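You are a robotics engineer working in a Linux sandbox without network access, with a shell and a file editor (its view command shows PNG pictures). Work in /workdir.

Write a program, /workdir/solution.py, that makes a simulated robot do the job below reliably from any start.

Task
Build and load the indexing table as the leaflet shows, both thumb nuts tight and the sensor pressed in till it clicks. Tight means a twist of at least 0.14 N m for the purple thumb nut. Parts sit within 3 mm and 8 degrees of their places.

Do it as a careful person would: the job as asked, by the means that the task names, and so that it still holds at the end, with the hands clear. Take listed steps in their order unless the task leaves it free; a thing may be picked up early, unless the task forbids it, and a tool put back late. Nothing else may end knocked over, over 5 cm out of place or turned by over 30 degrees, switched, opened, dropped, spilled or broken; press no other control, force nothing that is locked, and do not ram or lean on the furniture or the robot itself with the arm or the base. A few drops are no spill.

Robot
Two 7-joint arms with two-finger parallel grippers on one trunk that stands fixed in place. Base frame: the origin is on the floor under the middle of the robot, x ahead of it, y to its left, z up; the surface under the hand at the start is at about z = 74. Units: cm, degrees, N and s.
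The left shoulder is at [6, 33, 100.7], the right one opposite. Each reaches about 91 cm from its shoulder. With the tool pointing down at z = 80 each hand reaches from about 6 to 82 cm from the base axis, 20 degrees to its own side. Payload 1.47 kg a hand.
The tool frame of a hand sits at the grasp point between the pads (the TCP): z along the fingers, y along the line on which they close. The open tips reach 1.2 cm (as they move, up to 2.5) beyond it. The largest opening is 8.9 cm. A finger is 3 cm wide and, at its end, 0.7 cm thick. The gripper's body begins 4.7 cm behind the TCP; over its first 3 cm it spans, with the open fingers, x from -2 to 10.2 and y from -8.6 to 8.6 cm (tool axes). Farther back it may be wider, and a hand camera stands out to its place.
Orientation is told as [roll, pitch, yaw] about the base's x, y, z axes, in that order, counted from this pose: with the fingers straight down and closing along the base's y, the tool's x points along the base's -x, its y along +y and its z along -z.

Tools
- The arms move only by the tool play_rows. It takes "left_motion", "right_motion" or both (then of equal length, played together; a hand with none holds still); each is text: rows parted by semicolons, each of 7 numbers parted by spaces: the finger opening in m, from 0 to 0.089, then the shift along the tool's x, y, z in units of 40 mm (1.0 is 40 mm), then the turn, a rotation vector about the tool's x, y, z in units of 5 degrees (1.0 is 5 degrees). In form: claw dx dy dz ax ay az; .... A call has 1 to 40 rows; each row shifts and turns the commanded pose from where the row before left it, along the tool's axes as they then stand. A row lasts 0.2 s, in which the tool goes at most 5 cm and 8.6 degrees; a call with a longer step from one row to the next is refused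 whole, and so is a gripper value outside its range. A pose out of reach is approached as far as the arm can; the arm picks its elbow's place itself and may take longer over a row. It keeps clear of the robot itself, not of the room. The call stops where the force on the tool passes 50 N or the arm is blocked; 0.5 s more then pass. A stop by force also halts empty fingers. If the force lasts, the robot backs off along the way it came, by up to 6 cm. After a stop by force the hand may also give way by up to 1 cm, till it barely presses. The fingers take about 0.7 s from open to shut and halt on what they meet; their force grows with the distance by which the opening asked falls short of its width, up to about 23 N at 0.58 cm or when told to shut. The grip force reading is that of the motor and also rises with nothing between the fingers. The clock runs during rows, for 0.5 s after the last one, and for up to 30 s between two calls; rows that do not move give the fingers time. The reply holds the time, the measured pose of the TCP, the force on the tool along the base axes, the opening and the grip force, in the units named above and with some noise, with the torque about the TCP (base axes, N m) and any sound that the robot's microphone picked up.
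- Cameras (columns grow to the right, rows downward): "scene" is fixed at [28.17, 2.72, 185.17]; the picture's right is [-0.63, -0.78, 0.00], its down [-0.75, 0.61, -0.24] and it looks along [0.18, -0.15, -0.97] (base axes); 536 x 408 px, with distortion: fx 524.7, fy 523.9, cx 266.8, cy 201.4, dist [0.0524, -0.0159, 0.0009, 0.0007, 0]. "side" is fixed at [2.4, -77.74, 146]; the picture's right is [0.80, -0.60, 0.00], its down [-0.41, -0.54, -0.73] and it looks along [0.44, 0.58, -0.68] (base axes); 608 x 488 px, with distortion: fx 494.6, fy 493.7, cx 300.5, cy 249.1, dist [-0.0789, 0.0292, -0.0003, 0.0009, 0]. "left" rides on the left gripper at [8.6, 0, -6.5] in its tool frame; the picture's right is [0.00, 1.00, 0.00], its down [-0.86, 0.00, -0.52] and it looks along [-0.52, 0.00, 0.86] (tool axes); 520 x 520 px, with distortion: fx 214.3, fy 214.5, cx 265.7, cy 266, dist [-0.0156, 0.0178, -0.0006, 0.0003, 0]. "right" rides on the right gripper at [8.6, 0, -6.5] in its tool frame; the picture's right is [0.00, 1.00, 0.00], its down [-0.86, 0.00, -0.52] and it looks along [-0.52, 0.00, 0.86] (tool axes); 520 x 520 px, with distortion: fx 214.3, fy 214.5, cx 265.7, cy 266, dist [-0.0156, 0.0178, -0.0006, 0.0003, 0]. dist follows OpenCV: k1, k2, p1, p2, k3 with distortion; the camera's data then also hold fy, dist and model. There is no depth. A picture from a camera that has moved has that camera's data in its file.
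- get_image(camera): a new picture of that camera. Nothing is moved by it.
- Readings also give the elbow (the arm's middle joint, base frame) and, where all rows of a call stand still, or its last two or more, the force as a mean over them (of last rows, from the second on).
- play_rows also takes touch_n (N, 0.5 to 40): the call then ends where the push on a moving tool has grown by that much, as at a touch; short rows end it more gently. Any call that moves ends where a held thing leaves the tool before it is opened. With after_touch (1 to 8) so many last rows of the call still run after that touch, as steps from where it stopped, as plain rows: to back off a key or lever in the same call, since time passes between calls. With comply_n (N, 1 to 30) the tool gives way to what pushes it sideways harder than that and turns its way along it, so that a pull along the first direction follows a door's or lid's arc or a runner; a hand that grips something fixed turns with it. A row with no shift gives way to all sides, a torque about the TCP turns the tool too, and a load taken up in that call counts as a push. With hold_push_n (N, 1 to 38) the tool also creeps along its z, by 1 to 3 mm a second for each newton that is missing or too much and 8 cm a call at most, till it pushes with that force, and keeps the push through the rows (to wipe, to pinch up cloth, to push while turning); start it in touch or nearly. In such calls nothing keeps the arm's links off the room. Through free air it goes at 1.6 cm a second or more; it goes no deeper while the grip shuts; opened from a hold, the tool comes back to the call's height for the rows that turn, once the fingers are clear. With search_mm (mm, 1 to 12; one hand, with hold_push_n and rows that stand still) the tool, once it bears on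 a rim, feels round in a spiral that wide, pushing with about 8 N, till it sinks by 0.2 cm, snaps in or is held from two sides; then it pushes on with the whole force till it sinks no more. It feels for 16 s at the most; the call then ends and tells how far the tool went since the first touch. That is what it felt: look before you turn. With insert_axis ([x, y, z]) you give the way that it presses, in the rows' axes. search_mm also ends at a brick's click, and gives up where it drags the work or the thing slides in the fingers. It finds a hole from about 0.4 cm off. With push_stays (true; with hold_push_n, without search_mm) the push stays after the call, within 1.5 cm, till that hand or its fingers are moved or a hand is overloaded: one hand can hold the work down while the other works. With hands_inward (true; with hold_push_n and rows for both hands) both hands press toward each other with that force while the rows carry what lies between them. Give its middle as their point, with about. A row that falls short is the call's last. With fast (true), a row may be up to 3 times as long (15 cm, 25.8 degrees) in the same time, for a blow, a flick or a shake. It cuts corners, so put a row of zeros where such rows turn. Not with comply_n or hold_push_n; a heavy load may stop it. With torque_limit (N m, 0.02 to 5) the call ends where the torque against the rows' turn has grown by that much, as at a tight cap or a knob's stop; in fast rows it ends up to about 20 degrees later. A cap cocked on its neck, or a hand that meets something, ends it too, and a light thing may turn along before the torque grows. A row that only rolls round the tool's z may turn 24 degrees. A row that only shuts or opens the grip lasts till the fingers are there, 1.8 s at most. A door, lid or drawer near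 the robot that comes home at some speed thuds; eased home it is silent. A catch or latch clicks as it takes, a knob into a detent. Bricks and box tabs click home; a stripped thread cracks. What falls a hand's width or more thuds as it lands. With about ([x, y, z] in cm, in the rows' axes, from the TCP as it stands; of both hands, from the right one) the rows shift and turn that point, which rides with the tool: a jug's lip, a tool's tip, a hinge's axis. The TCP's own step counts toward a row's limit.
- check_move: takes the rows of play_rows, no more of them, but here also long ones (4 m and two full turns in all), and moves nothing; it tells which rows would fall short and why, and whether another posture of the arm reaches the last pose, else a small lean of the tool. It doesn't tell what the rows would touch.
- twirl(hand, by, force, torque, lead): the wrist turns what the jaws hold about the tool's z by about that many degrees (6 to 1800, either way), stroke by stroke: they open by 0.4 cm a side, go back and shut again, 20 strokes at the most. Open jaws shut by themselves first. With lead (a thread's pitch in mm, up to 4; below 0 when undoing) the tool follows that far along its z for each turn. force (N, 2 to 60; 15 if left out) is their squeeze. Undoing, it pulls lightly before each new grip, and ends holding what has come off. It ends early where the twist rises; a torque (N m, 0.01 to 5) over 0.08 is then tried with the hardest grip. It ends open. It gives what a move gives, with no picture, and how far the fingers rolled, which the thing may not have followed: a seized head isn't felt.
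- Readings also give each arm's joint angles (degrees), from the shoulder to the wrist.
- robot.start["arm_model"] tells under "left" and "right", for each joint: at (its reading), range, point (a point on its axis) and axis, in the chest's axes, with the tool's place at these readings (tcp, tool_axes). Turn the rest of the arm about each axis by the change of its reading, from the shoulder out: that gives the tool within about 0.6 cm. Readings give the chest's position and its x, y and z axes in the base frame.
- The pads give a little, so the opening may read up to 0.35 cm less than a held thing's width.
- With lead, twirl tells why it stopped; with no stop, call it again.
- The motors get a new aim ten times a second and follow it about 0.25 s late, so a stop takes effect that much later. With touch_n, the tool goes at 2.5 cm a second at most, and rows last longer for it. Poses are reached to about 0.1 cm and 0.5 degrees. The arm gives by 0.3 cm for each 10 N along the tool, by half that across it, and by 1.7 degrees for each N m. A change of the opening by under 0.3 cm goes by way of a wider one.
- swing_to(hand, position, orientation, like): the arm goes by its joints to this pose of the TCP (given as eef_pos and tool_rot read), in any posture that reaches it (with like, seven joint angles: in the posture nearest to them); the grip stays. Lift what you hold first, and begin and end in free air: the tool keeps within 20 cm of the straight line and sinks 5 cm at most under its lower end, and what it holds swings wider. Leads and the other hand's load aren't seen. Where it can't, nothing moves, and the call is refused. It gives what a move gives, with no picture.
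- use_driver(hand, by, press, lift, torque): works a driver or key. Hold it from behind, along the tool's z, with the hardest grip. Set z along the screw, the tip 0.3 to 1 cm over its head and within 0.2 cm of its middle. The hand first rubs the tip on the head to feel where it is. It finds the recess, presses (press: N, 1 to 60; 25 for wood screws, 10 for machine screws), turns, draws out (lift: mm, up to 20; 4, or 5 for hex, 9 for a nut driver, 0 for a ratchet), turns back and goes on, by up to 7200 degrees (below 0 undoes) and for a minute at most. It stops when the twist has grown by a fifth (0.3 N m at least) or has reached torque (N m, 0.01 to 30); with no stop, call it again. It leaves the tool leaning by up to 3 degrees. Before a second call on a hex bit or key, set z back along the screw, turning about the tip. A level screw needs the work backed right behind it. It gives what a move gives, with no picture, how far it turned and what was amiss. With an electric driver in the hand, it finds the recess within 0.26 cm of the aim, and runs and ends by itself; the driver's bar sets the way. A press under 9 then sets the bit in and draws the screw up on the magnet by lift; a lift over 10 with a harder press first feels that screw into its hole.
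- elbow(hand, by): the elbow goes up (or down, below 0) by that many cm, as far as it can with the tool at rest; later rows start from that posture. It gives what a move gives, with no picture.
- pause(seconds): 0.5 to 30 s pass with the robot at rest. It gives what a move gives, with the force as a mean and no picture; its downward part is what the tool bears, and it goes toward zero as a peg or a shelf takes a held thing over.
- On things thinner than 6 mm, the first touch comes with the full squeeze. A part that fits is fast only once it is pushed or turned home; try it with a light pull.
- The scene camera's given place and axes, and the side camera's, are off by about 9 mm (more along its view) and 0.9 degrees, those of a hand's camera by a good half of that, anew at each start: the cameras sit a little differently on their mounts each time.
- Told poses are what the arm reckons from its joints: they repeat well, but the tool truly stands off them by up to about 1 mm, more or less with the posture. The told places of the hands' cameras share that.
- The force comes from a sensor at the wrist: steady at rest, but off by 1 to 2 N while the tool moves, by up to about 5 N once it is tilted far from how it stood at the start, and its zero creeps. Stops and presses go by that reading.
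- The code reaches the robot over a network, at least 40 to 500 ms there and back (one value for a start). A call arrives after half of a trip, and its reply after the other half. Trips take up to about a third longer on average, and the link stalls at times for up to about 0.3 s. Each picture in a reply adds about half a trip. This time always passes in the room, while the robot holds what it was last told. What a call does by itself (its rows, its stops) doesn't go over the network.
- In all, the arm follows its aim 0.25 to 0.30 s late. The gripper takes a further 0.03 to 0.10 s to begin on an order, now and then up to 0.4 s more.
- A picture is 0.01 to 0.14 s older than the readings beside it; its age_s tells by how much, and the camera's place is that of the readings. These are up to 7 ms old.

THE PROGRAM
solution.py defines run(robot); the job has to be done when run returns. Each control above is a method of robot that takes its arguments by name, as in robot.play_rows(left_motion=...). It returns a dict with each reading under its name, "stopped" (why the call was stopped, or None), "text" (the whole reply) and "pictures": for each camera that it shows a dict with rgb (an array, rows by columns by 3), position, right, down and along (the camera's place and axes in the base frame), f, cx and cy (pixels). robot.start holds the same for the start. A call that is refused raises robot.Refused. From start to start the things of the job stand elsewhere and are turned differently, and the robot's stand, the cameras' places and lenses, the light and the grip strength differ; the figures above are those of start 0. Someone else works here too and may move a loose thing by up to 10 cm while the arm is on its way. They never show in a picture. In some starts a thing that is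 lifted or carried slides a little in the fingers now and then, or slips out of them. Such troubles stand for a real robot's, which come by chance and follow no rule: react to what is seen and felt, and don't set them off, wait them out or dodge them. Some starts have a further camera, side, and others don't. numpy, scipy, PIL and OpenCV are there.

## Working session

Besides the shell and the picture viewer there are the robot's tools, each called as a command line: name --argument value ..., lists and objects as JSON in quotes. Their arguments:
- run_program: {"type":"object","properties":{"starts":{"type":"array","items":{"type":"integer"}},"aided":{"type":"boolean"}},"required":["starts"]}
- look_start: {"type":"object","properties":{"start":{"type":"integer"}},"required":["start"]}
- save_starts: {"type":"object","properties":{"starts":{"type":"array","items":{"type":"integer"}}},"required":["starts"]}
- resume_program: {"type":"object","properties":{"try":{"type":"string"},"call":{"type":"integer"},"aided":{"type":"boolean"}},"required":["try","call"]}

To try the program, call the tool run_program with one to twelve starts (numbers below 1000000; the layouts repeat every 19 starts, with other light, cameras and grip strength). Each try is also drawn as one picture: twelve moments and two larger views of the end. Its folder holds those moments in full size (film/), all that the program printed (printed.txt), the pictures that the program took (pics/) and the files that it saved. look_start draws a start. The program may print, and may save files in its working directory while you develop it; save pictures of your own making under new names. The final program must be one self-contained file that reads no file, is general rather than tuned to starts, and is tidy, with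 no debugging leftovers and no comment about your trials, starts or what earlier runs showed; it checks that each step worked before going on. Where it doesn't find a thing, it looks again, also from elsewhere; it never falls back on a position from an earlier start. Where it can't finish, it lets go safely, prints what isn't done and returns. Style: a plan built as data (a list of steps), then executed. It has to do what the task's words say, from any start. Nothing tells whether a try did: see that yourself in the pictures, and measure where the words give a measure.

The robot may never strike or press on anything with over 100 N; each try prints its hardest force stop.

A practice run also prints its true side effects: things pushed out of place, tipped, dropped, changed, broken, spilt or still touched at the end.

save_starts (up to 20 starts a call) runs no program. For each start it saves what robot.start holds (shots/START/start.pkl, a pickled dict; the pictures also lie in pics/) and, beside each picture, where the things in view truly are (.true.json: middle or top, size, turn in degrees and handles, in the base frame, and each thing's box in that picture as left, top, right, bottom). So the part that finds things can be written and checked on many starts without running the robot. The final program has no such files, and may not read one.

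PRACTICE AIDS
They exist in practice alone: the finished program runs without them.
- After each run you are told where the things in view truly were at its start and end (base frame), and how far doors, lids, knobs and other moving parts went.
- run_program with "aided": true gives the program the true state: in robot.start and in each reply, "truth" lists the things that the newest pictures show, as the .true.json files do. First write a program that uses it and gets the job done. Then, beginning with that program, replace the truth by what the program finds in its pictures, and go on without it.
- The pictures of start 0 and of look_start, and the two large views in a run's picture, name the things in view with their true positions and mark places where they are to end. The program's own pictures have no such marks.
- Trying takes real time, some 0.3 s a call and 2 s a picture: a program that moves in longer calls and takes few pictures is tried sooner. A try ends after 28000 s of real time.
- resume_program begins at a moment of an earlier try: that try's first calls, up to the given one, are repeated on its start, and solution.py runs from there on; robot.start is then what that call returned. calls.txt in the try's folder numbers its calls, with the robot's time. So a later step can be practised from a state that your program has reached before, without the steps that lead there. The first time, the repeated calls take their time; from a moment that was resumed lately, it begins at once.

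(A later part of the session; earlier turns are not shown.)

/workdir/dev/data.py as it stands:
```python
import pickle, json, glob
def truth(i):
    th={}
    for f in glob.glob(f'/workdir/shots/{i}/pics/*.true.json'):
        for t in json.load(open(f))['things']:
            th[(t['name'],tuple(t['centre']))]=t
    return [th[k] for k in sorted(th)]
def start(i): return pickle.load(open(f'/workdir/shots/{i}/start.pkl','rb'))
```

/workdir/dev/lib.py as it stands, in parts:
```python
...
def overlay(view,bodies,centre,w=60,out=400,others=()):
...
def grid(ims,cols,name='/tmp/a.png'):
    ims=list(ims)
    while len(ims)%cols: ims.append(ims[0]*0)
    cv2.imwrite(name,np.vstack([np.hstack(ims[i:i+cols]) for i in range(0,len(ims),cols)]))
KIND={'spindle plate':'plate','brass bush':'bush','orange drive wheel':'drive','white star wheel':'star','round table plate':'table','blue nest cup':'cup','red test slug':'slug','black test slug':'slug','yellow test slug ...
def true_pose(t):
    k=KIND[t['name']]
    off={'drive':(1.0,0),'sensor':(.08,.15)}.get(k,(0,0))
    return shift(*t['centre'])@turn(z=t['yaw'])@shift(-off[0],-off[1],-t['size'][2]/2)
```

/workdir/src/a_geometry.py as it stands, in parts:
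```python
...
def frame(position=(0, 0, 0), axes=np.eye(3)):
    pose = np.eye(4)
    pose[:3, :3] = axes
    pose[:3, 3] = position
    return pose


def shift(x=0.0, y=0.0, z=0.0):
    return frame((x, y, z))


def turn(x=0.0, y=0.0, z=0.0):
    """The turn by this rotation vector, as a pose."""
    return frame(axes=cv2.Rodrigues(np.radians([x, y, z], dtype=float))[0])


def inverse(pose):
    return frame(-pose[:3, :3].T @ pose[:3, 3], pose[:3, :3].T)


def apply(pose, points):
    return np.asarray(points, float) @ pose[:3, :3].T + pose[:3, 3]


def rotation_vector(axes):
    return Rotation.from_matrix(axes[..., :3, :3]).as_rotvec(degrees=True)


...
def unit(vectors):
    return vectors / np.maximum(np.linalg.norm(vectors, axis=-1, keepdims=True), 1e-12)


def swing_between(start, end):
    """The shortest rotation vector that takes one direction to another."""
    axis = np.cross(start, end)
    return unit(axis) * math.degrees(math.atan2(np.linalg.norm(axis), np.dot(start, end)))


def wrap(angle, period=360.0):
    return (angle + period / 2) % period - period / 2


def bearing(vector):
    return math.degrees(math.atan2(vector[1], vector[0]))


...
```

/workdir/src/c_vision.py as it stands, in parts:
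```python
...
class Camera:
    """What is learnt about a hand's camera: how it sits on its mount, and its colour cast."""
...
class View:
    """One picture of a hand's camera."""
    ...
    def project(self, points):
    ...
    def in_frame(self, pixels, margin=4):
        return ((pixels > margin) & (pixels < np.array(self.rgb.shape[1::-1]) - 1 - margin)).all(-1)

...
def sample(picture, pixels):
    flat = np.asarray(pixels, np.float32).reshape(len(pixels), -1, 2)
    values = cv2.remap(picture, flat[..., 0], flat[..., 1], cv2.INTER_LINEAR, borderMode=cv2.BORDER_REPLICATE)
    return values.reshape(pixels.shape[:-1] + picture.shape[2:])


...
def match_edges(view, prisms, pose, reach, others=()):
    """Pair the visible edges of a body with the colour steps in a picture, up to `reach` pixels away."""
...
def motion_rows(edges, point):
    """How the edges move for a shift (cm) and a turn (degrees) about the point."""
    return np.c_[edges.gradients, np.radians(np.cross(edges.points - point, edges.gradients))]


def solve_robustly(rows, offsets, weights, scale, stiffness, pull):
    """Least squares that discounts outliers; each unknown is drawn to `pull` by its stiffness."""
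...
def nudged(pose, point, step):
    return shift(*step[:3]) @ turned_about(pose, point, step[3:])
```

View /tmp/a.png

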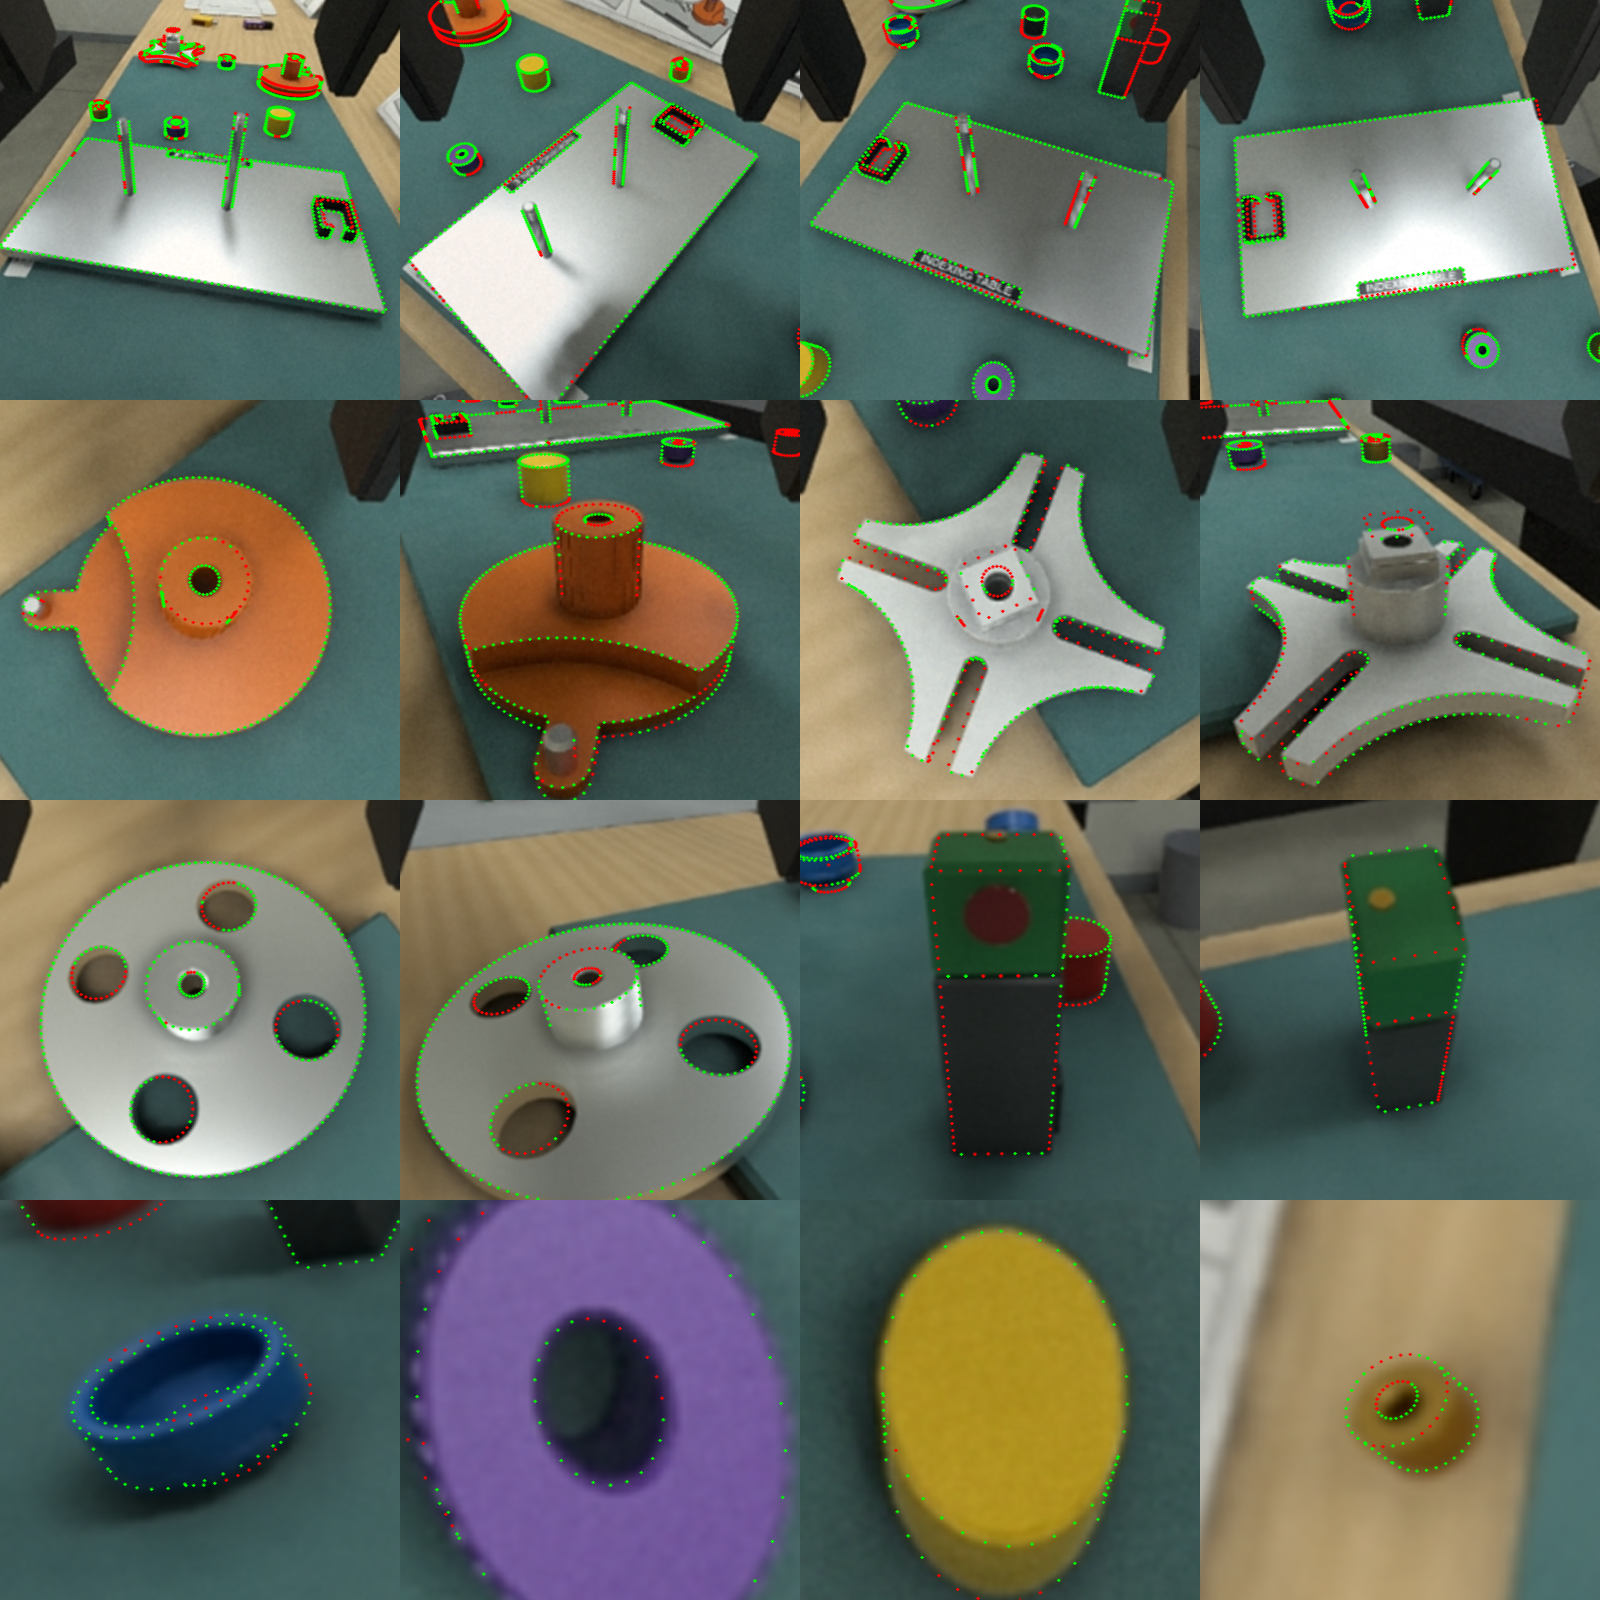

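```bash
cd /workdir; cat > src/f_arm.py <<'E'


# ---------------------------------------------------------------- the arms

WIDE_OPEN = 8.89
ROW_SHIFT, ROW_TURN, ROWS_PER_CALL = 4.5, 8.3, 40


class Trouble(Exception):
    """A step did not work out as it should."""


def hand_pose(position, heading, lean=0.0):
    """Fingers down, the camera's side toward `heading`; a positive lean raises the camera."""
    return shift(*position) @ turn(z=heading) @ turn(x=180) @ turn(y=lean)


class Chain:
    """An arm's kinematics."""

    def __init__(self, start, name):
        model = start["arm_model"][name]
        chest = frame(start["chest position"], np.array(start["chest axes"], float).T)
        self.readings, self.limits = np.array(model["at"]), np.array(model["range"])
        self.points = apply(chest, model["point"])
        self.axes = unit(np.array(model["axis"]) @ chest[:3, :3].T)
        self.tool = chest @ frame(model["tcp"], Rotation.from_matrix(np.array(model["tool_axes"]).T).as_matrix())
        self.shoulder = self.points[0]

    def forward(self, joints):
        """For rows of joint angles: the tool's place and axes, and each joint's point and axis."""
        turned, moved = np.eye(3)[None], np.zeros((len(joints), 3))
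        points, axes = [], []
        for point, axis, angles in zip(self.points, self.axes, (joints - self.readings).T):
            points.append(turned @ point + moved)
            turned = turned @ Rotation.from_rotvec(np.outer(angles, axis), degrees=True).as_matrix()
            axes.append(turned @ axis)
            moved = points[-1] - turned @ point
        return turned @ self.tool[:3, 3] + moved, turned @ self.tool[:3, :3], np.stack(points, 1), np.stack(axes, 1)

    def solve(self, poses):
        """For each tool pose: the joint angles with the elbow up, and by how many degrees they clear their limits."""
        poses = np.reshape(poses, (-1, 4, 4))
        places, wanted = poses[:, :3, 3], poses[:, :3, :3]
        joints = np.tile([0.0, 0, 0, 100, 0, 80, 0], (len(poses), 1))
        wrist = places - 25 * wanted[:, :, 2] - self.shoulder
        joints[:, 0] = self.axes[0, 2] * np.degrees(np.arctan2(wrist[:, 1], wrist[:, 0]))
        _, held, _, axes = self.forward(joints)
        joints[:, 6] = (rotation_vector(wanted @ held.transpose(0, 2, 1)) * axes[:, 6]).sum(1)
        moving = [0, 1, 3, 4, 5, 6]
        for _ in range(18):
            place, held, points, axes = self.forward(joints)
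            miss = np.c_[places - place, 20 * np.radians(rotation_vector(wanted @ held.transpose(0, 2, 1)))]
            rates = np.concatenate([np.cross(axes, place[:, None] - points), 20 * axes], 2)[:, moving]
            step = np.linalg.solve(rates @ rates.transpose(0, 2, 1) + np.eye(6), rates @ miss[..., None])[..., 0]
            joints[:, moving] += np.degrees(step / np.maximum(1, 3 * np.abs(step).max(1))[:, None])
        joints[:, 6] = wrap(joints[:, 6])
        room = np.minimum(joints - self.limits[:, 0], self.limits[:, 1] - joints).min(1)
        room = np.minimum(room, (joints[:, 3] - 30) / 2)
        return joints, np.where(np.linalg.norm(miss, axis=1) < 0.05, room, -90)


class Arm:
    """Moves one hand, and keeps its commanded pose and its last readings."""

    def __init__(self, robot, name):
        self.robot, self.name = robot, name
        self.chain = Chain(robot.start, name)
        self.side = np.sign(self.chain.shoulder[1])
        self.camera = Camera()
        self.reply = robot.start
        self.aim, self.claw = self.pose, min(self.opening, WIDE_OPEN)

    @property
    def pose(self):
        axes = Rotation.from_euler("xyz", self.reply[self.name + "_tool_rot"], degrees=True).as_matrix()
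        return frame(self.reply[self.name + "_eef_pos"], axes) @ turn(y=180)

    @property
    def opening(self):
        return self.reply[self.name + "_gripper_width"]

    @property
    def joints(self):
        return np.array(self.reply[self.name + "_joint angles"])

    @property
    def force(self):
        return np.array(self.reply[self.name + "_ft_force"])

    def look(self):
        picture = self.robot.get_image(camera=self.name)["pictures"][self.name]
        return View(picture, self.camera, self.opening)

    def play(self, poses, **options):
        """Play one row to each pose. Tells whether all of them ran."""
        for first in range(0, len(poses), ROWS_PER_CALL):
            rows, last = [], self.aim
            for pose in poses[first:first + ROWS_PER_CALL]:
                step = inverse(last) @ pose
                numbers = [self.claw / 100, *step[:3, 3] / 4, *rotation_vector(step) / 5]
                rows.append(" ".join(f"{number:.5f}" for number in numbers))
                last = pose
            self.reply = self.robot.play_rows(**{self.name + "_motion": ";".join(rows)}, **options)
            miss = inverse(last) @ self.pose
            astray = np.linalg.norm(miss[:3, 3]) > 0.4 or np.linalg.norm(rotation_vector(miss)) > 1.5
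            self.aim = self.pose if self.reply["stopped"] or astray or "hold_push_n" in options else last
            if self.reply["stopped"] or astray:
                return False
        return True

    def lean_and_heading(self, pose):
        """The heading is counted so that the wrist's stop never lies between two of them."""
        lean = swing_between(-UP, pose[:3, 2])
        outward = bearing(pose[:3, 3] - 25 * pose[:3, 2] - self.chain.shoulder)
        return lean, outward + wrap(bearing((turn(*-lean) @ pose)[:3, 0]) - outward)

    def line(self, start, end, pace=1.0):
        """Row poses along a straight line, easing in and out."""
        (lean0, heading0), (lean1, heading1) = self.lean_and_heading(start), self.lean_and_heading(end)
        if np.linalg.norm(rotation_vector(inverse(start) @ end)) < 10:
            heading1 = heading0 + wrap(heading1 - heading0)
        way = end[:3, 3] - start[:3, 3]
        rows = max(np.linalg.norm(way) / ROW_SHIFT, (abs(heading1 - heading0) + np.linalg.norm(lean1 - lean0)) / ROW_TURN)
        steps = np.r_[0.5, np.ones(max(math.ceil(rows / pace - 1.1), 0)), 0.5, 0.1]
        return [shift(*start[:3, 3] + share * way) @ turn(*lean0 + share * (lean1 - lean0))
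                @ hand_pose((0, 0, 0), heading0 + share * (heading1 - heading0))
                for share in np.cumsum(steps) / steps.sum()]

    def move(self, *waypoints, pace=1.0):
        """Go through free air by these poses and come to rest."""
        poses = [self.aim]
        for waypoint in waypoints:
            poses += self.line(poses[-1], waypoint, pace)
        if not self.play(poses[1:] + poses[-1:]):
            raise Trouble(f"the {self.name} arm fell short of its aim ({self.reply['stopped']})")

    def swing(self, pose):
        """Go to a pose in free air by the joints, ending with the elbow up."""
        angles = Rotation.from_matrix((pose @ turn(y=180))[:3, :3]).as_euler("xyz", degrees=True)
        self.reply = self.robot.swing_to(hand=self.name, position=pose[:3, 3].tolist(), orientation=angles.tolist(),
                                         like=self.chain.solve(pose)[0][0].tolist())
        self.aim = self.pose if self.reply["stopped"] else pose

    def grip(self, opening):
        self.claw = float(np.clip(opening, 0, WIDE_OPEN))
        self.play([self.aim] * 2)
E
cat > dev/exp2.py <<'E'
import pickle,time
np.set_printoptions(precision=2,suppress=True,linewidth=170)
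def aimed(target,heading,lean,dist):
    P=hand_pose((0,0,0),heading,lean); C=P@CAMERA_MOUNT
    return shift(*(np.array(target)-C[:3,2]*dist-C[:3,3]))@P
def run(robot):
    t0=time.time(); shots=[]
    arms=[Arm(robot,'left'),Arm(robot,'right')]
    def shot(A,tag):
        r=robot.get_image(camera=A.name); pic=dict(r['pictures'][A.name]); pic.update(tag=tag,arm=A.name,width=A.opening,truth=r.get('truth'),aim=A.aim,pose=A.pose,other=[(a.pose,a.opening) for a in arms if a is not A][0]); shots.append(pic)
        return r
    for A in arms:
        pic=dict(robot.start['pictures'][A.name]); pic.update(tag='start',arm=A.name,width=A.opening,truth=robot.start['truth'],aim=A.aim,pose=A.pose); shots.append(pic)
    def park(A): return hand_pose((25,60*A.side,108),55*A.side)
    def go(A,*P):
        try: A.move(*P)
        except Trouble as e: print(e,A.joints,A.chain.solve(P[-1]))
    T=robot.start['truth']; c=np.array([t for t in T if 'spindle' in t['name']][0]['centre'])-[0,0,4]
    for A in arms: A.swing(park(A))
    for A in arms:
        s=A.side
        for i,(x,y,h) in enumerate(((50,36,90),(42,30,150),(50,20,-90))):
            P=hand_pose((x,y*s-8,106),h*s)
            A.swing(P); shot(A,'survey')
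        out=bearing(c-A.chain.shoulder)
        for h,l,d in((-20,0,30),(-135,-15,28),(135,28,25),(80,-20,28)):
            P=aimed(c,out+h*s,l,d)
            for k in range(20):
                if A.chain.solve(P)[1][0]>8: break
                P=shift(*-unit((c-A.chain.shoulder)*[1,1,0])*1.5)@P
            go(A,P); shot(A,'calib')
        seen=set()
        for t in sorted(T,key=lambda t:t['centre'][1]*s):
            p=np.array(t['centre'])
            if 'spindle' in t['name']: continue
            ds=[np.linalg.norm((p-a.chain.shoulder)[:2]) for a in arms]
            if arms[int(np.argmin([abs(d-48) for d in ds]))] is not A: continue
            if (t['name'],t['foot_top_z'][0]) in seen: continue
            seen.add((t['name'],t['foot_top_z'][0]))
            out=bearing(p-A.chain.shoulder); h=out+(120*s if p[0]>45 else 60*s)
            P=hand_pose((p[0],p[1],max(t['foot_top_z'][1]+6,88.5)),h)
            P1=shift(z=3)@P@shift(x=-8)
            go(A,shift(z=max(0,93-A.aim[2,3]))@A.aim,P1); shot(A,'close '+t['name'])
            go(A,P); shot(A,'close '+t['name'])
        go(A,hand_pose((45,20*s,104),60*s)); A.swing(park(A))
    if abs(c[0]-52.3)<.06 and abs(c[1]+11.4)<.06:
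        L,R=arms
        print(robot.check_move(left_motion='0.08 1 0 0 0 0 0')['text'])
        L.swing(aimed((45,-12,108),90,-55,30)@shift(z=0))
        for h,o in((90,8.89),(90,2.5),(0,2.5)):
            R.swing(hand_pose((45,-12,100),h)); R.grip(o); shot(L,'gripper')
    pickle.dump(shots,open('shots.pkl','wb')); print(time.time()-t0,len(shots))
E
cat src/*.py dev/exp2.py > solution.py
```

```text
(no output)
```

run_program --starts '[0,7,14]' --aided true

```text
start 0: the program ran to its end; ended at 202 s after 101 calls; force stops 0; side effects: none; picture: runs/007_start0/film.png
truly, at the start (base frame, cm): spindle plate middle [52.3, -11.4, 80.2], turned -90.0 degrees; brass bush middle [33.6, -3.7, 76.0], turned 148.0 degrees; brass bush middle [66.3, -3.1, 74.8], turned -159.0 degrees; orange drive wheel middle [61.1, 13.5, 77.4], turned -160.0 degrees; white star wheel middle [41.7, 27.7, 77.3], turned 167.0 degrees; round table plate middle [48.9, -41.4, 76.5], turned 39.0 degrees; blue nest cup middle [65.8, -29.9, 75.6], turned -168.0 degrees; blue nest cup middle [38.2, -15.8, 76.3], turned -123.0 degrees; blue nest cup middle [66.3, -24.2, 75.1], turned 15.0 degrees; blue nest cup middle [36.5, -23.2, 76.3], turned -100.0 degrees; red test slug middle [33.4, -45.2, 76.4], turned -117.0 degrees; black test slug middle [34.6, -55.0, 75.5], turned -176.0 degrees; yellow test slug middle [34.9, -36.8, 76.4], turned 51.0 degrees; purple thumb nut middle [35.8, 10.9, 75.9], turned -114.0 degrees; purple thumb nut middle [39.1, 0.8, 75.9], turned -76.0 degrees; green-headed sensor middle [66.5, -38.8, 78.6], turned -120.0 degrees
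truly, at the end (base frame, cm): spindle plate middle [52.3, -11.4, 80.2], turned -90.0 degrees; brass bush middle [33.6, -3.7, 76.0], turned 148.0 degrees; brass bush middle [66.3, -3.1, 74.8], turned -159.0 degrees; orange drive wheel middle [61.1, 13.5, 77.4], turned -160.0 degrees; white star wheel middle [41.7, 27.7, 77.3], turned 167.0 degrees; round table plate middle [48.9, -41.4, 76.5], turned 39.0 degrees; blue nest cup middle [65.8, -29.9, 75.6], turned -168.0 degrees; blue nest cup middle [38.2, -15.8, 76.3], turned -123.0 degrees; blue nest cup middle [66.3, -24.2, 75.1], turned 15.0 degrees; blue nest cup middle [36.5, -23.2, 76.3], turned -100.0 degrees; red test slug middle [33.4, -45.2, 76.4], turned -117.0 degrees; black test slug middle [34.6, -55.0, 75.5], turned -176.0 degrees; yellow test slug middle [34.9, -36.8, 76.4], turned 51.0 degrees; purple thumb nut middle [35.8, 10.9, 75.9], turned -114.0 degrees; purple thumb nut middle [39.1, 0.8, 75.9], turned -76.0 degrees; green-headed sensor middle [66.5, -38.8, 78.6], turned -120.0 degrees
the right arm fell short of its aim (None) [ 31.7  67.3   4.8  20.7  -4.7  92.  123.8] (array([[ 31.89,  61.44,   0.  ,  31.8 ,   0.01,  86.04, 125.54]]), array([-90.]))
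every row is in reach
179.57955479621887 47

start 7: the program ran to its end; ended at 174 s after 90 calls; force stops 0; side effects: none; picture: runs/007_start7/film.png
truly, at the start (base frame, cm): spindle plate middle [52.3, -6.4, 80.2], turned -90.0 degrees; brass bush middle [65.7, -18.0, 75.0], turned 89.0 degrees; brass bush middle [67.2, 12.8, 74.8], turned 163.0 degrees; orange drive wheel middle [59.3, 29.3, 77.4], turned 69.0 degrees; white star wheel middle [38.4, 30.5, 77.3], turned -100.0 degrees; round table plate middle [64.2, -40.8, 76.5], turned -82.0 degrees; blue nest cup middle [39.0, 3.5, 76.3], turned -164.0 degrees; blue nest cup middle [43.1, -48.4, 75.4], turned 115.0 degrees; blue nest cup middle [43.6, -34.2, 76.3], turned -81.0 degrees; blue nest cup middle [36.6, -23.0, 76.3], turned -147.0 degrees; red test slug middle [37.7, -42.5, 76.4], turned 171.0 degrees; black test slug middle [51.6, -26.2, 76.4], turned -118.0 degrees; yellow test slug middle [33.5, -16.1, 76.4], turned -144.0 degrees; purple thumb nut middle [66.9, -1.2, 74.7], turned -83.0 degrees; purple thumb nut middle [66.1, 17.5, 74.7], turned -39.0 degrees; green-headed sensor middle [68.7, -23.5, 76.8], turned 93.0 degrees
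truly, at the end (base frame, cm): spindle plate middle [52.3, -6.4, 80.2], turned -90.0 degrees; brass bush middle [65.7, -18.0, 75.0], turned 89.0 degrees; brass bush middle [67.2, 12.8, 74.8], turned 163.0 degrees; orange drive wheel middle [59.3, 29.3, 77.4], turned 69.0 degrees; white star wheel middle [38.4, 30.5, 77.3], turned -100.0 degrees; round table plate middle [64.2, -40.8, 76.5], turned -82.0 degrees; blue nest cup middle [39.0, 3.5, 76.3], turned -164.0 degrees; blue nest cup middle [43.1, -48.4, 75.4], turned 115.0 degrees; blue nest cup middle [43.6, -34.2, 76.3], turned -81.0 degrees; blue nest cup middle [36.6, -23.0, 76.3], turned -147.0 degrees; red test slug middle [37.7, -42.5, 76.4], turned 171.0 degrees; black test slug middle [51.6, -26.2, 76.4], turned -118.0 degrees; yellow test slug middle [33.5, -16.1, 76.4], turned -144.0 degrees; purple thumb nut middle [66.9, -1.2, 74.7], turned -83.0 degrees; purple thumb nut middle [66.1, 17.5, 74.7], turned -39.0 degrees; green-headed sensor middle [68.7, -23.5, 76.8], turned 93.0 degrees
the right arm fell short of its aim (None) [ 33.1  65.4   3.9  24.2  -3.6  90.5 119.6] (array([[ 33.  ,  62.25,   0.  ,  30.89,  -0.  ,  85.67, 125.44]]), array([-90.]))
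157.58776712417603 44

start 14: the program ran to its end; ended at 150 s after 82 calls; force stops 0; side effects: none; picture: runs/007_start14/film.png
truly, at the start (base frame, cm): spindle plate middle [52.2, -13.2, 80.2], turned -89.0 degrees; brass bush middle [66.2, -16.4, 75.0], turned 93.0 degrees; brass bush middle [40.0, -7.4, 76.0], turned -94.0 degrees; orange drive wheel middle [58.8, 25.0, 77.4], turned 177.0 degrees; white star wheel middle [43.1, 18.7, 77.3], turned -54.0 degrees; round table plate middle [65.1, -45.0, 76.5], turned -97.0 degrees; blue nest cup middle [53.9, -51.7, 76.3], turned 176.0 degrees; blue nest cup middle [36.7, -40.5, 76.3], turned -179.0 degrees; blue nest cup middle [36.0, -19.7, 76.3], turned 86.0 degrees; blue nest cup middle [34.2, -12.1, 76.3], turned -122.0 degrees; red test slug middle [36.5, -50.8, 76.4], turned 29.0 degrees; black test slug middle [37.8, -34.5, 76.4], turned -9.0 degrees; yellow test slug middle [35.1, -26.3, 76.4], turned -148.0 degrees; purple thumb nut middle [41.0, -17.8, 75.9], turned -150.0 degrees; purple thumb nut middle [63.4, -9.2, 75.9], turned 137.0 degrees; green-headed sensor middle [67.8, -2.2, 78.2], turned 93.0 degrees
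truly, at the end (base frame, cm): spindle plate middle [52.2, -13.2, 80.2], turned -89.0 degrees; brass bush middle [66.2, -16.4, 75.0], turned 93.0 degrees; brass bush middle [40.0, -7.4, 76.0], turned -94.0 degrees; orange drive wheel middle [58.8, 25.0, 77.4], turned 177.0 degrees; white star wheel middle [43.1, 18.7, 77.3], turned -54.0 degrees; round table plate middle [65.1, -45.0, 76.5], turned -97.0 degrees; blue nest cup middle [53.9, -51.7, 76.3], turned 176.0 degrees; blue nest cup middle [36.7, -40.5, 76.3], turned -179.0 degrees; blue nest cup middle [36.0, -19.7, 76.3], turned 86.0 degrees; blue nest cup middle [34.2, -12.1, 76.3], turned -122.0 degrees; red test slug middle [36.5, -50.8, 76.4], turned 29.0 degrees; black test slug middle [37.8, -34.5, 76.4], turned -9.0 degrees; yellow test slug middle [35.1, -26.3, 76.4], turned -148.0 degrees; purple thumb nut middle [41.0, -17.8, 75.9], turned -150.0 degrees; purple thumb nut middle [63.4, -9.2, 75.9], turned 137.0 degrees; green-headed sensor middle [67.8, -2.2, 78.2], turned 93.0 degrees
the right arm fell short of its aim (None) [ 29.4  65.1  -0.5  24.5   2.6  90.5 118.7] (array([[ 31.89,  62.4 ,   0.  ,  30.75,  -0.  ,  85.5 , 125.41]]), array([-90.]))
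149.27250504493713 40
```

```bash
cd /workdir/dev; cat > /tmp/a.py <<'E'
from lib import *
ims=[];g=[]
for n in (0,7,14):
    S=pickle.load(open(f'/workdir/runs/007_start{n}/shots.pkl','rb'))
    c=Camera()
    E=np.array([np.r_[(View(s,c,0).tool-s['aim'])[:3,3],rotation_vector(View(s,c,0).tool@inverse(s['aim'])),(inverse(s['pose'])@View(s,c,0).told)[:3,3],rotation_vector(inverse(s['pose']@CAMERA_MOUNT)@View(s,c,0).told)] for s in S[2:]])
    print(np.median(E,0),np.median(abs(E-np.median(E,0)),0)*1.48, S[0]['f'],S[0]['dist'])
    for s in S:
        v=View(s,c,0)
        if s['tag']=='gripper': g.append(cv2.resize(s['rgb'][::-1,::-1,::-1][40:400,70:430],(520,520),interpolation=cv2.INTER_CUBIC))
        if s['tag'].startswith('close'):
            t=min([t for t in s['truth'] if t['name']==s['tag'][6:]],key=lambda t:-t['tilt']+np.linalg.norm(t['centre']-v.eye)*5)
            if t['tilt']>0: ims.append(overlay(v,[],t['centre'],110 if 'sensor' in t['name'] else 36,260))
cv2.imwrite('/tmp/b.png',np.hstack(g)); grid(ims[:18],6)
cv2.imwrite('/tmp/a.png',np.vstack([cv2.imread('/tmp/a.png'),cv2.imread('/tmp/b.png')]))
E
PYTHONPATH=. python3 /tmp/a.py
```

```text
Traceback (most recent call last):
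  File "/tmp/a.py", line 1, in <module>
    from lib import *
  File "/workdir/dev/lib.py", line 2, in <module>
    for f in sorted(glob.glob('/workdir/src/*.py')): exec(compile(open(f).read(),f,'exec'))
                                                     ~~~~^^^^^^^^^^^^^^^^^^^^^^^^^^^^^^^^^^
  File "/workdir/src/a_geometry.py", line 4, in <module>
    import cv2
ModuleNotFoundError: No module named 'cv2'
```

View /tmp/a.png

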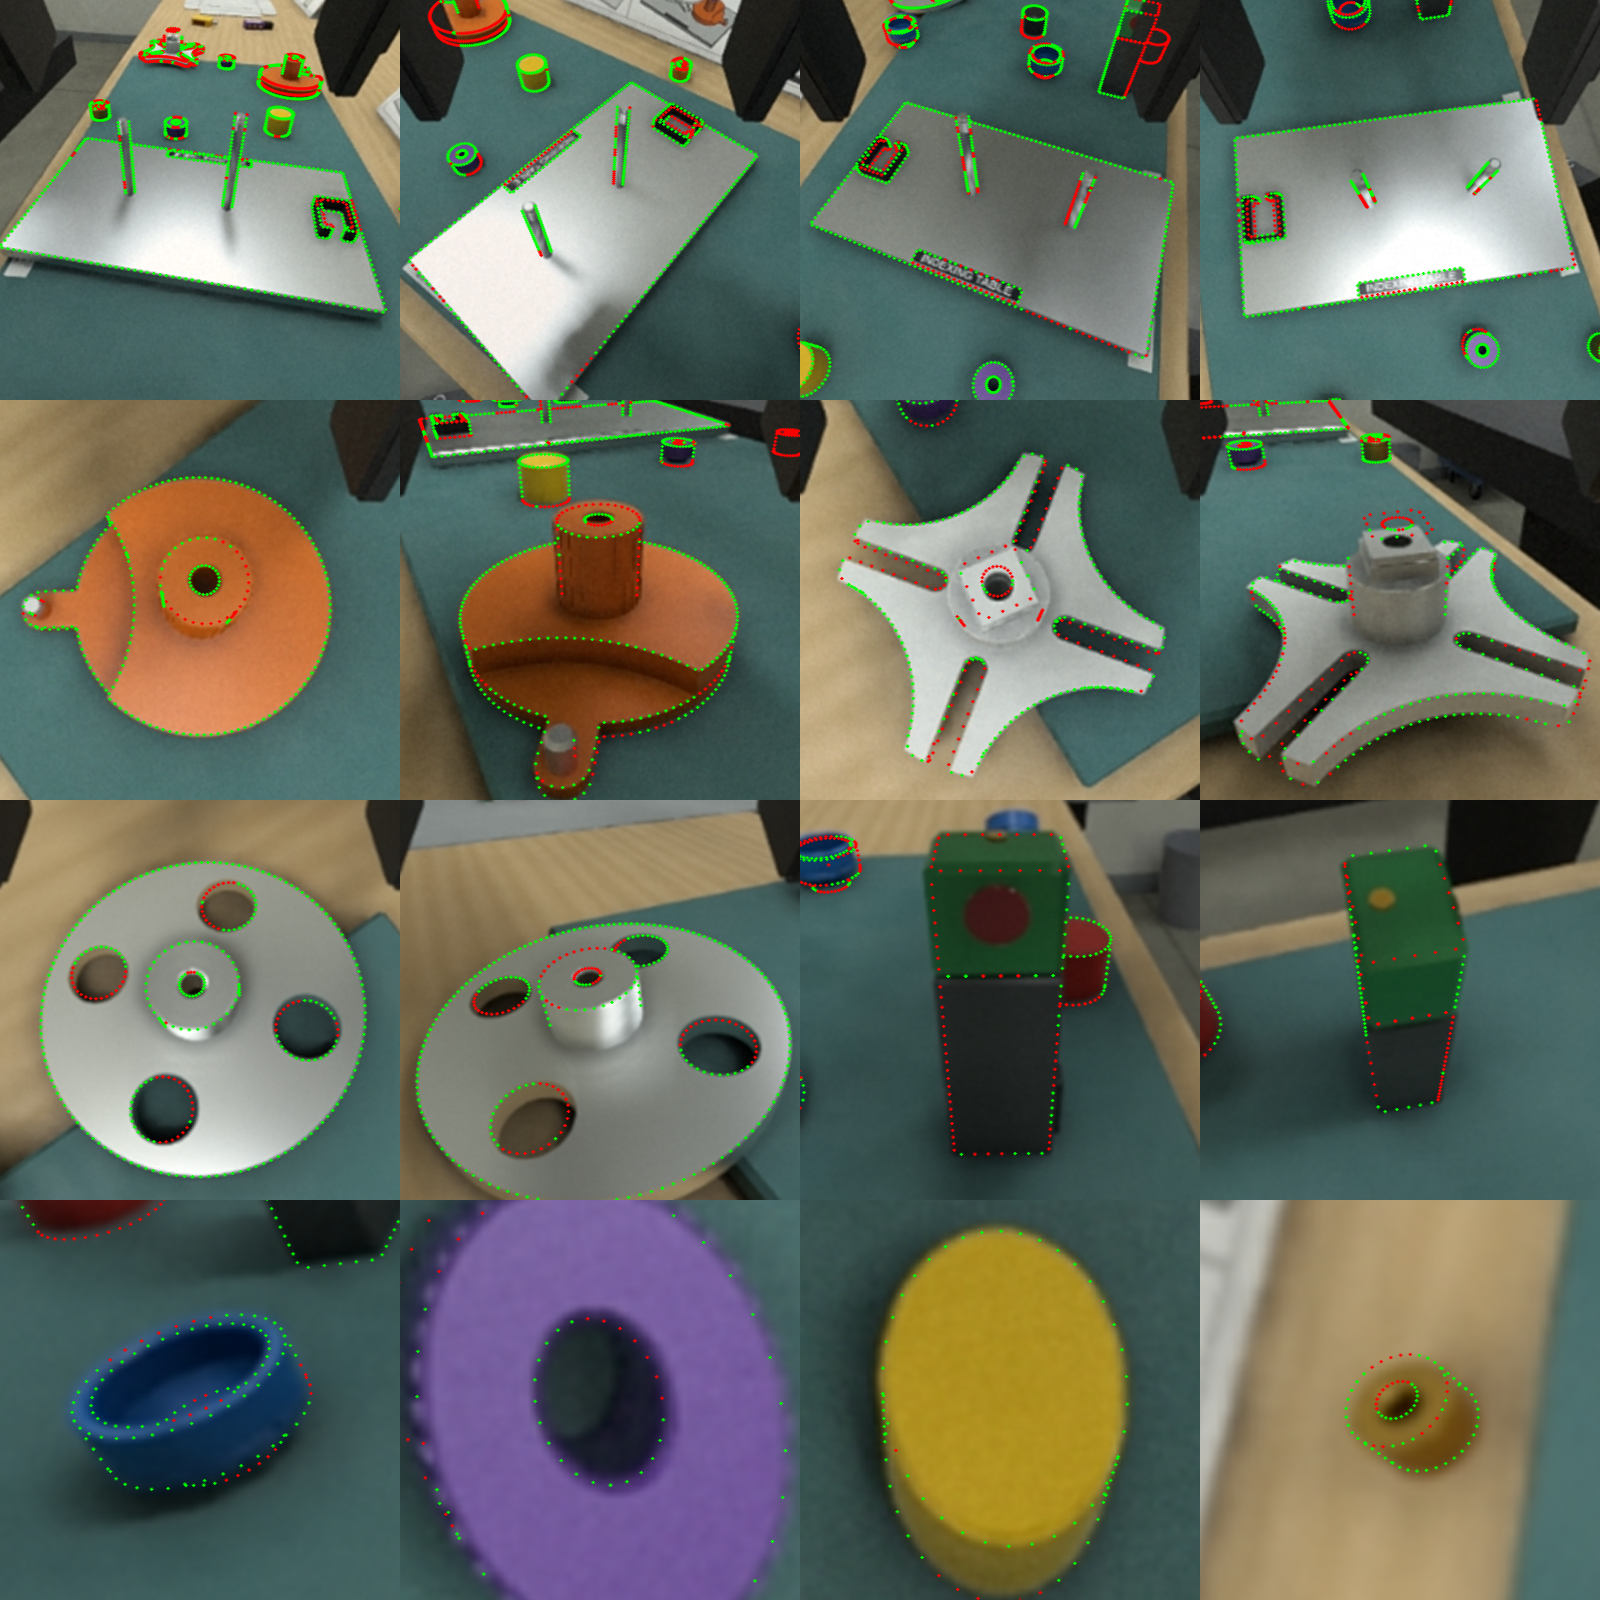

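```bash
cd /workdir/dev; cp /tmp/a.py t.py; rm /tmp/a.png; python3 t.py
```

```text
[ 0.03 -0.03  0.02  0.04  0.06  0.09  8.63 -0.02 -6.47  0.01  0.05 -0.05] [0.06 0.09 0.05 0.15 0.12 0.17 0.03 0.03 0.04 0.07 0.03 0.05] 214.3 [-0.02  0.02 -0.    0.    0.  ]
[-0.01  0.02  0.07  0.01  0.   -0.03  8.64 -0.   -6.46 -0.   -0.01  0.03] [0.06 0.05 0.08 0.14 0.09 0.14 0.05 0.04 0.07 0.03 0.04 0.03] 214.3 [-0.02  0.02 -0.    0.    0.  ]
[-0.02 -0.07 -0.01  0.05 -0.01  0.05  8.61  0.02 -6.46  0.01 -0.03  0.04] [0.06 0.05 0.06 0.14 0.11 0.2  0.04 0.03 0.06 0.04 0.04 0.05] 214.3 [-0.02  0.02 -0.    0.    0.  ]
```

View /tmp/a.png

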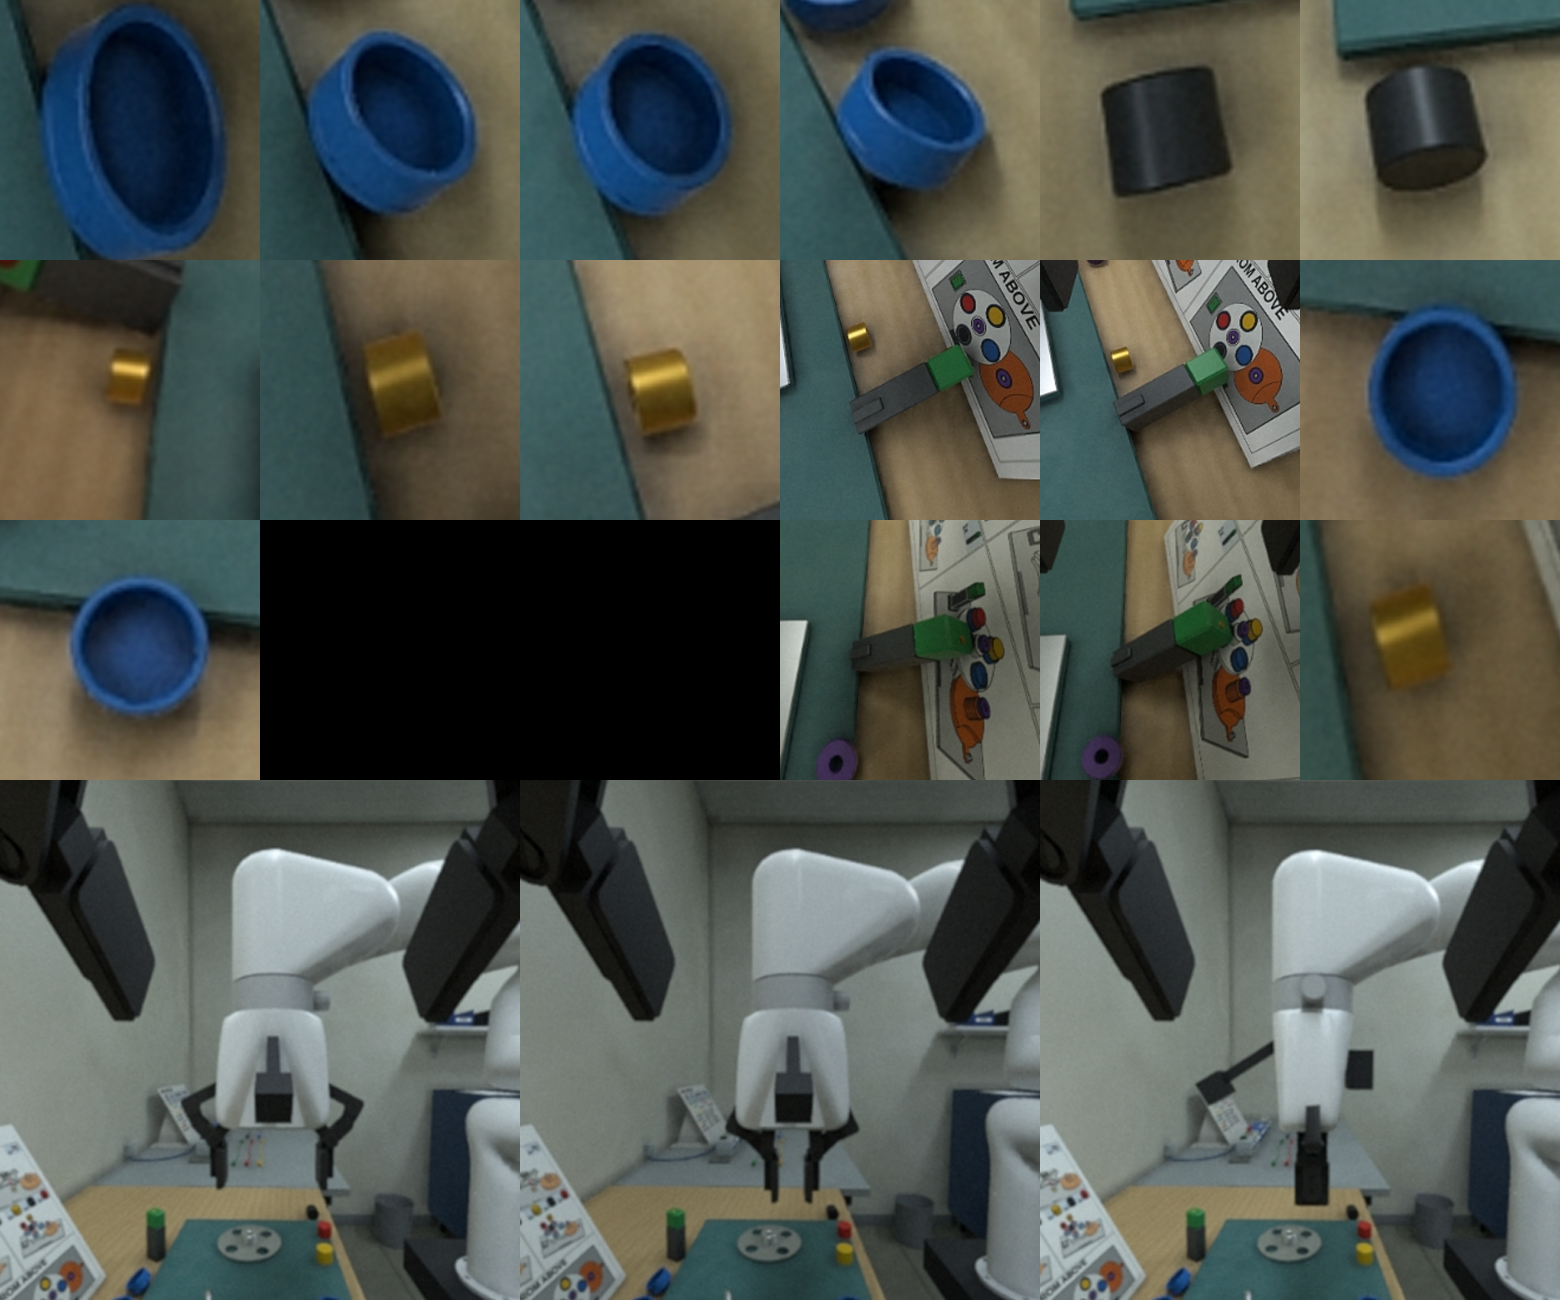

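```bash
cd /workdir/dev; cat > ba2.py <<'E'
from lib import *
import data
def okpx(v,pts):
    px=v.project(pts); return (px[:,1]<300)|((abs(px[:,0]-265)<60)&(px[:,1]<450))
def ba(V,B,cams,reaches,far=32):
  for reach in reaches:
    n=12+6*len(B); rows=[];off=[];w=[]
    for v in V:
        ci=0 if v.camera is cams['left'] else 6
        for i,(pr,pose) in enumerate(B):
            if np.linalg.norm(pose[:3,3]-v.eye)>far+(10 if pr is SHAPES['plate'] else 0) or not v.in_frame(v.project(pose[:3,3])): continue
            e=match_edges(v,pr,pose,reach)
            if not len(e.points): continue
            r=np.zeros((len(e.points),n)); r[:,12+6*i:18+6*i]=motion_rows(e,pose[:3,3])
            m=-motion_rows(e,v.eye); R=v.pose[:3,:3]; r[:,ci:ci+6]=np.c_[m[:,:3]@R,m[:,3:]@R]
            rows.append(r);off.append(e.offsets);w.append(e.weights*okpx(v,e.points))
    rows=np.concatenate(rows);off=np.concatenate(off);w=np.concatenate(w)
    stiff=np.tile([300,300,300,30,30,30.],n//6)*(1 if reach>4 else .05); stiff[15::6]=stiff[16::6]=1e6
    stiff[14::6]=1e8
    st=solve_robustly(rows,off,w,max(reach/3,.7),stiff,np.zeros(n))
    for ci,c in((0,'left'),(6,'right')): cams[c].correction=cams[c].correction@shift(*st[ci:ci+3])@turn(*st[ci+3:ci+6])
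    for i,b in enumerate(B): b[1]=nudged(b[1],b[1][:3,3],st[12+6*i:18+6*i])
  print(round(np.median(abs(off[w>.5])),3),[(c.correction[:3,3],rotation_vector(c.correction)) for c in cams.values()])
def load(n,mode='cam'):
    S=pickle.load(open(f'/workdir/runs/007_start{n}/shots.pkl' if n!=8 else '/workdir/runs/006_start8/shots.pkl','rb'))
    cams={'left':Camera(),'right':Camera()}
    V=[View(s,cams[s['arm']],s['width']) for s in S]
    for v,s in zip(V,S):
        if mode!='cam': v.told=s[mode]@CAMERA_MOUNT
    T=[t for t in data.truth(n) if t['tilt']==0]
    B=[[SHAPES[KIND[t['name']]],true_pose(t)] for t in T]
    for b in B: b[1][2,3]=75.2 if b[1][2,3]>74.6 else 74
    ba(V,B,cams,(10,8,6,4,3,2,2,2))
    return S,V,T,B,cams
if __name__=='__main__':
  for n in (0,7):
    for mode in('cam','pose','aim'): print(n,mode,end=' '); S,V,T,B,cams=load(n,mode)
  S,V,T,B,cams=load(0)
  ims=[]
  for v,s,ax in zip(V[-3:],S[-3:],(1,1,0)):
    P=s['other'][0]; a,z=np.meshgrid(np.arange(-12,12,.05),np.arange(-22,4,.05))
    L=np.zeros(a.shape+(3,)); L[...,ax]=a; L[...,2]=z
    im=(255*(sample(v.rgb,v.project(apply(P,L)))[:,:,::-1]/255)**.6).astype('u1').copy()
    for k in range(-12,12,2): cv2.line(im,((k+12)*20,0),((k+12)*20,520),(0,200,255) if k else (0,0,255),1)
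    for k in range(-22,4,2): cv2.line(im,(0,(k+22)*20),(480,(k+22)*20),(0,200,255) if k else (0,0,255),1)
    ims.append(im)
  grid(ims,3)
E
python3 ba2.py
```

```text
0 cam 0.471 [(array([0.39, 0.13, 0.52]), array([ 0.24,  0.41, -0.35])), (array([-0.23,  0.13,  0.2 ]), array([0.63, 0.09, 0.01]))]
0 pose 0.503 [(array([0.35, 0.2 , 0.44]), array([ 0.39,  0.46, -0.41])), (array([-0.25,  0.07,  0.23]), array([ 0.63,  0.14, -0.03]))]
0 aim 0.591 [(array([0.37, 0.18, 0.51]), array([ 0.37,  0.37, -0.38])), (array([-0.15, -0.07,  0.1 ]), array([ 0.28, -0.01,  0.08]))]
7 cam 0.417 [(array([-0.11,  0.05,  0.84]), array([ 0.53, -0.11,  0.23])), (array([ 0.19,  0.27, -0.42]), array([0.42, 0.16, 0.21]))]
7 pose 0.424 [(array([-0.09,  0.06,  0.77]), array([ 0.54, -0.14,  0.26])), (array([ 0.18,  0.27, -0.38]), array([0.55, 0.18, 0.23]))]
7 aim 0.589 [(array([-0.02,  0.13,  0.74]), array([ 0.7 , -0.33,  0.02])), (array([ 0.19,  0.28, -0.45]), array([0.6 , 0.23, 0.26]))]
0.471 [(array([0.39, 0.13, 0.52]), array([ 0.24,  0.41, -0.35])), (array([-0.23,  0.13,  0.2 ]), array([0.63, 0.09, 0.01]))]
```

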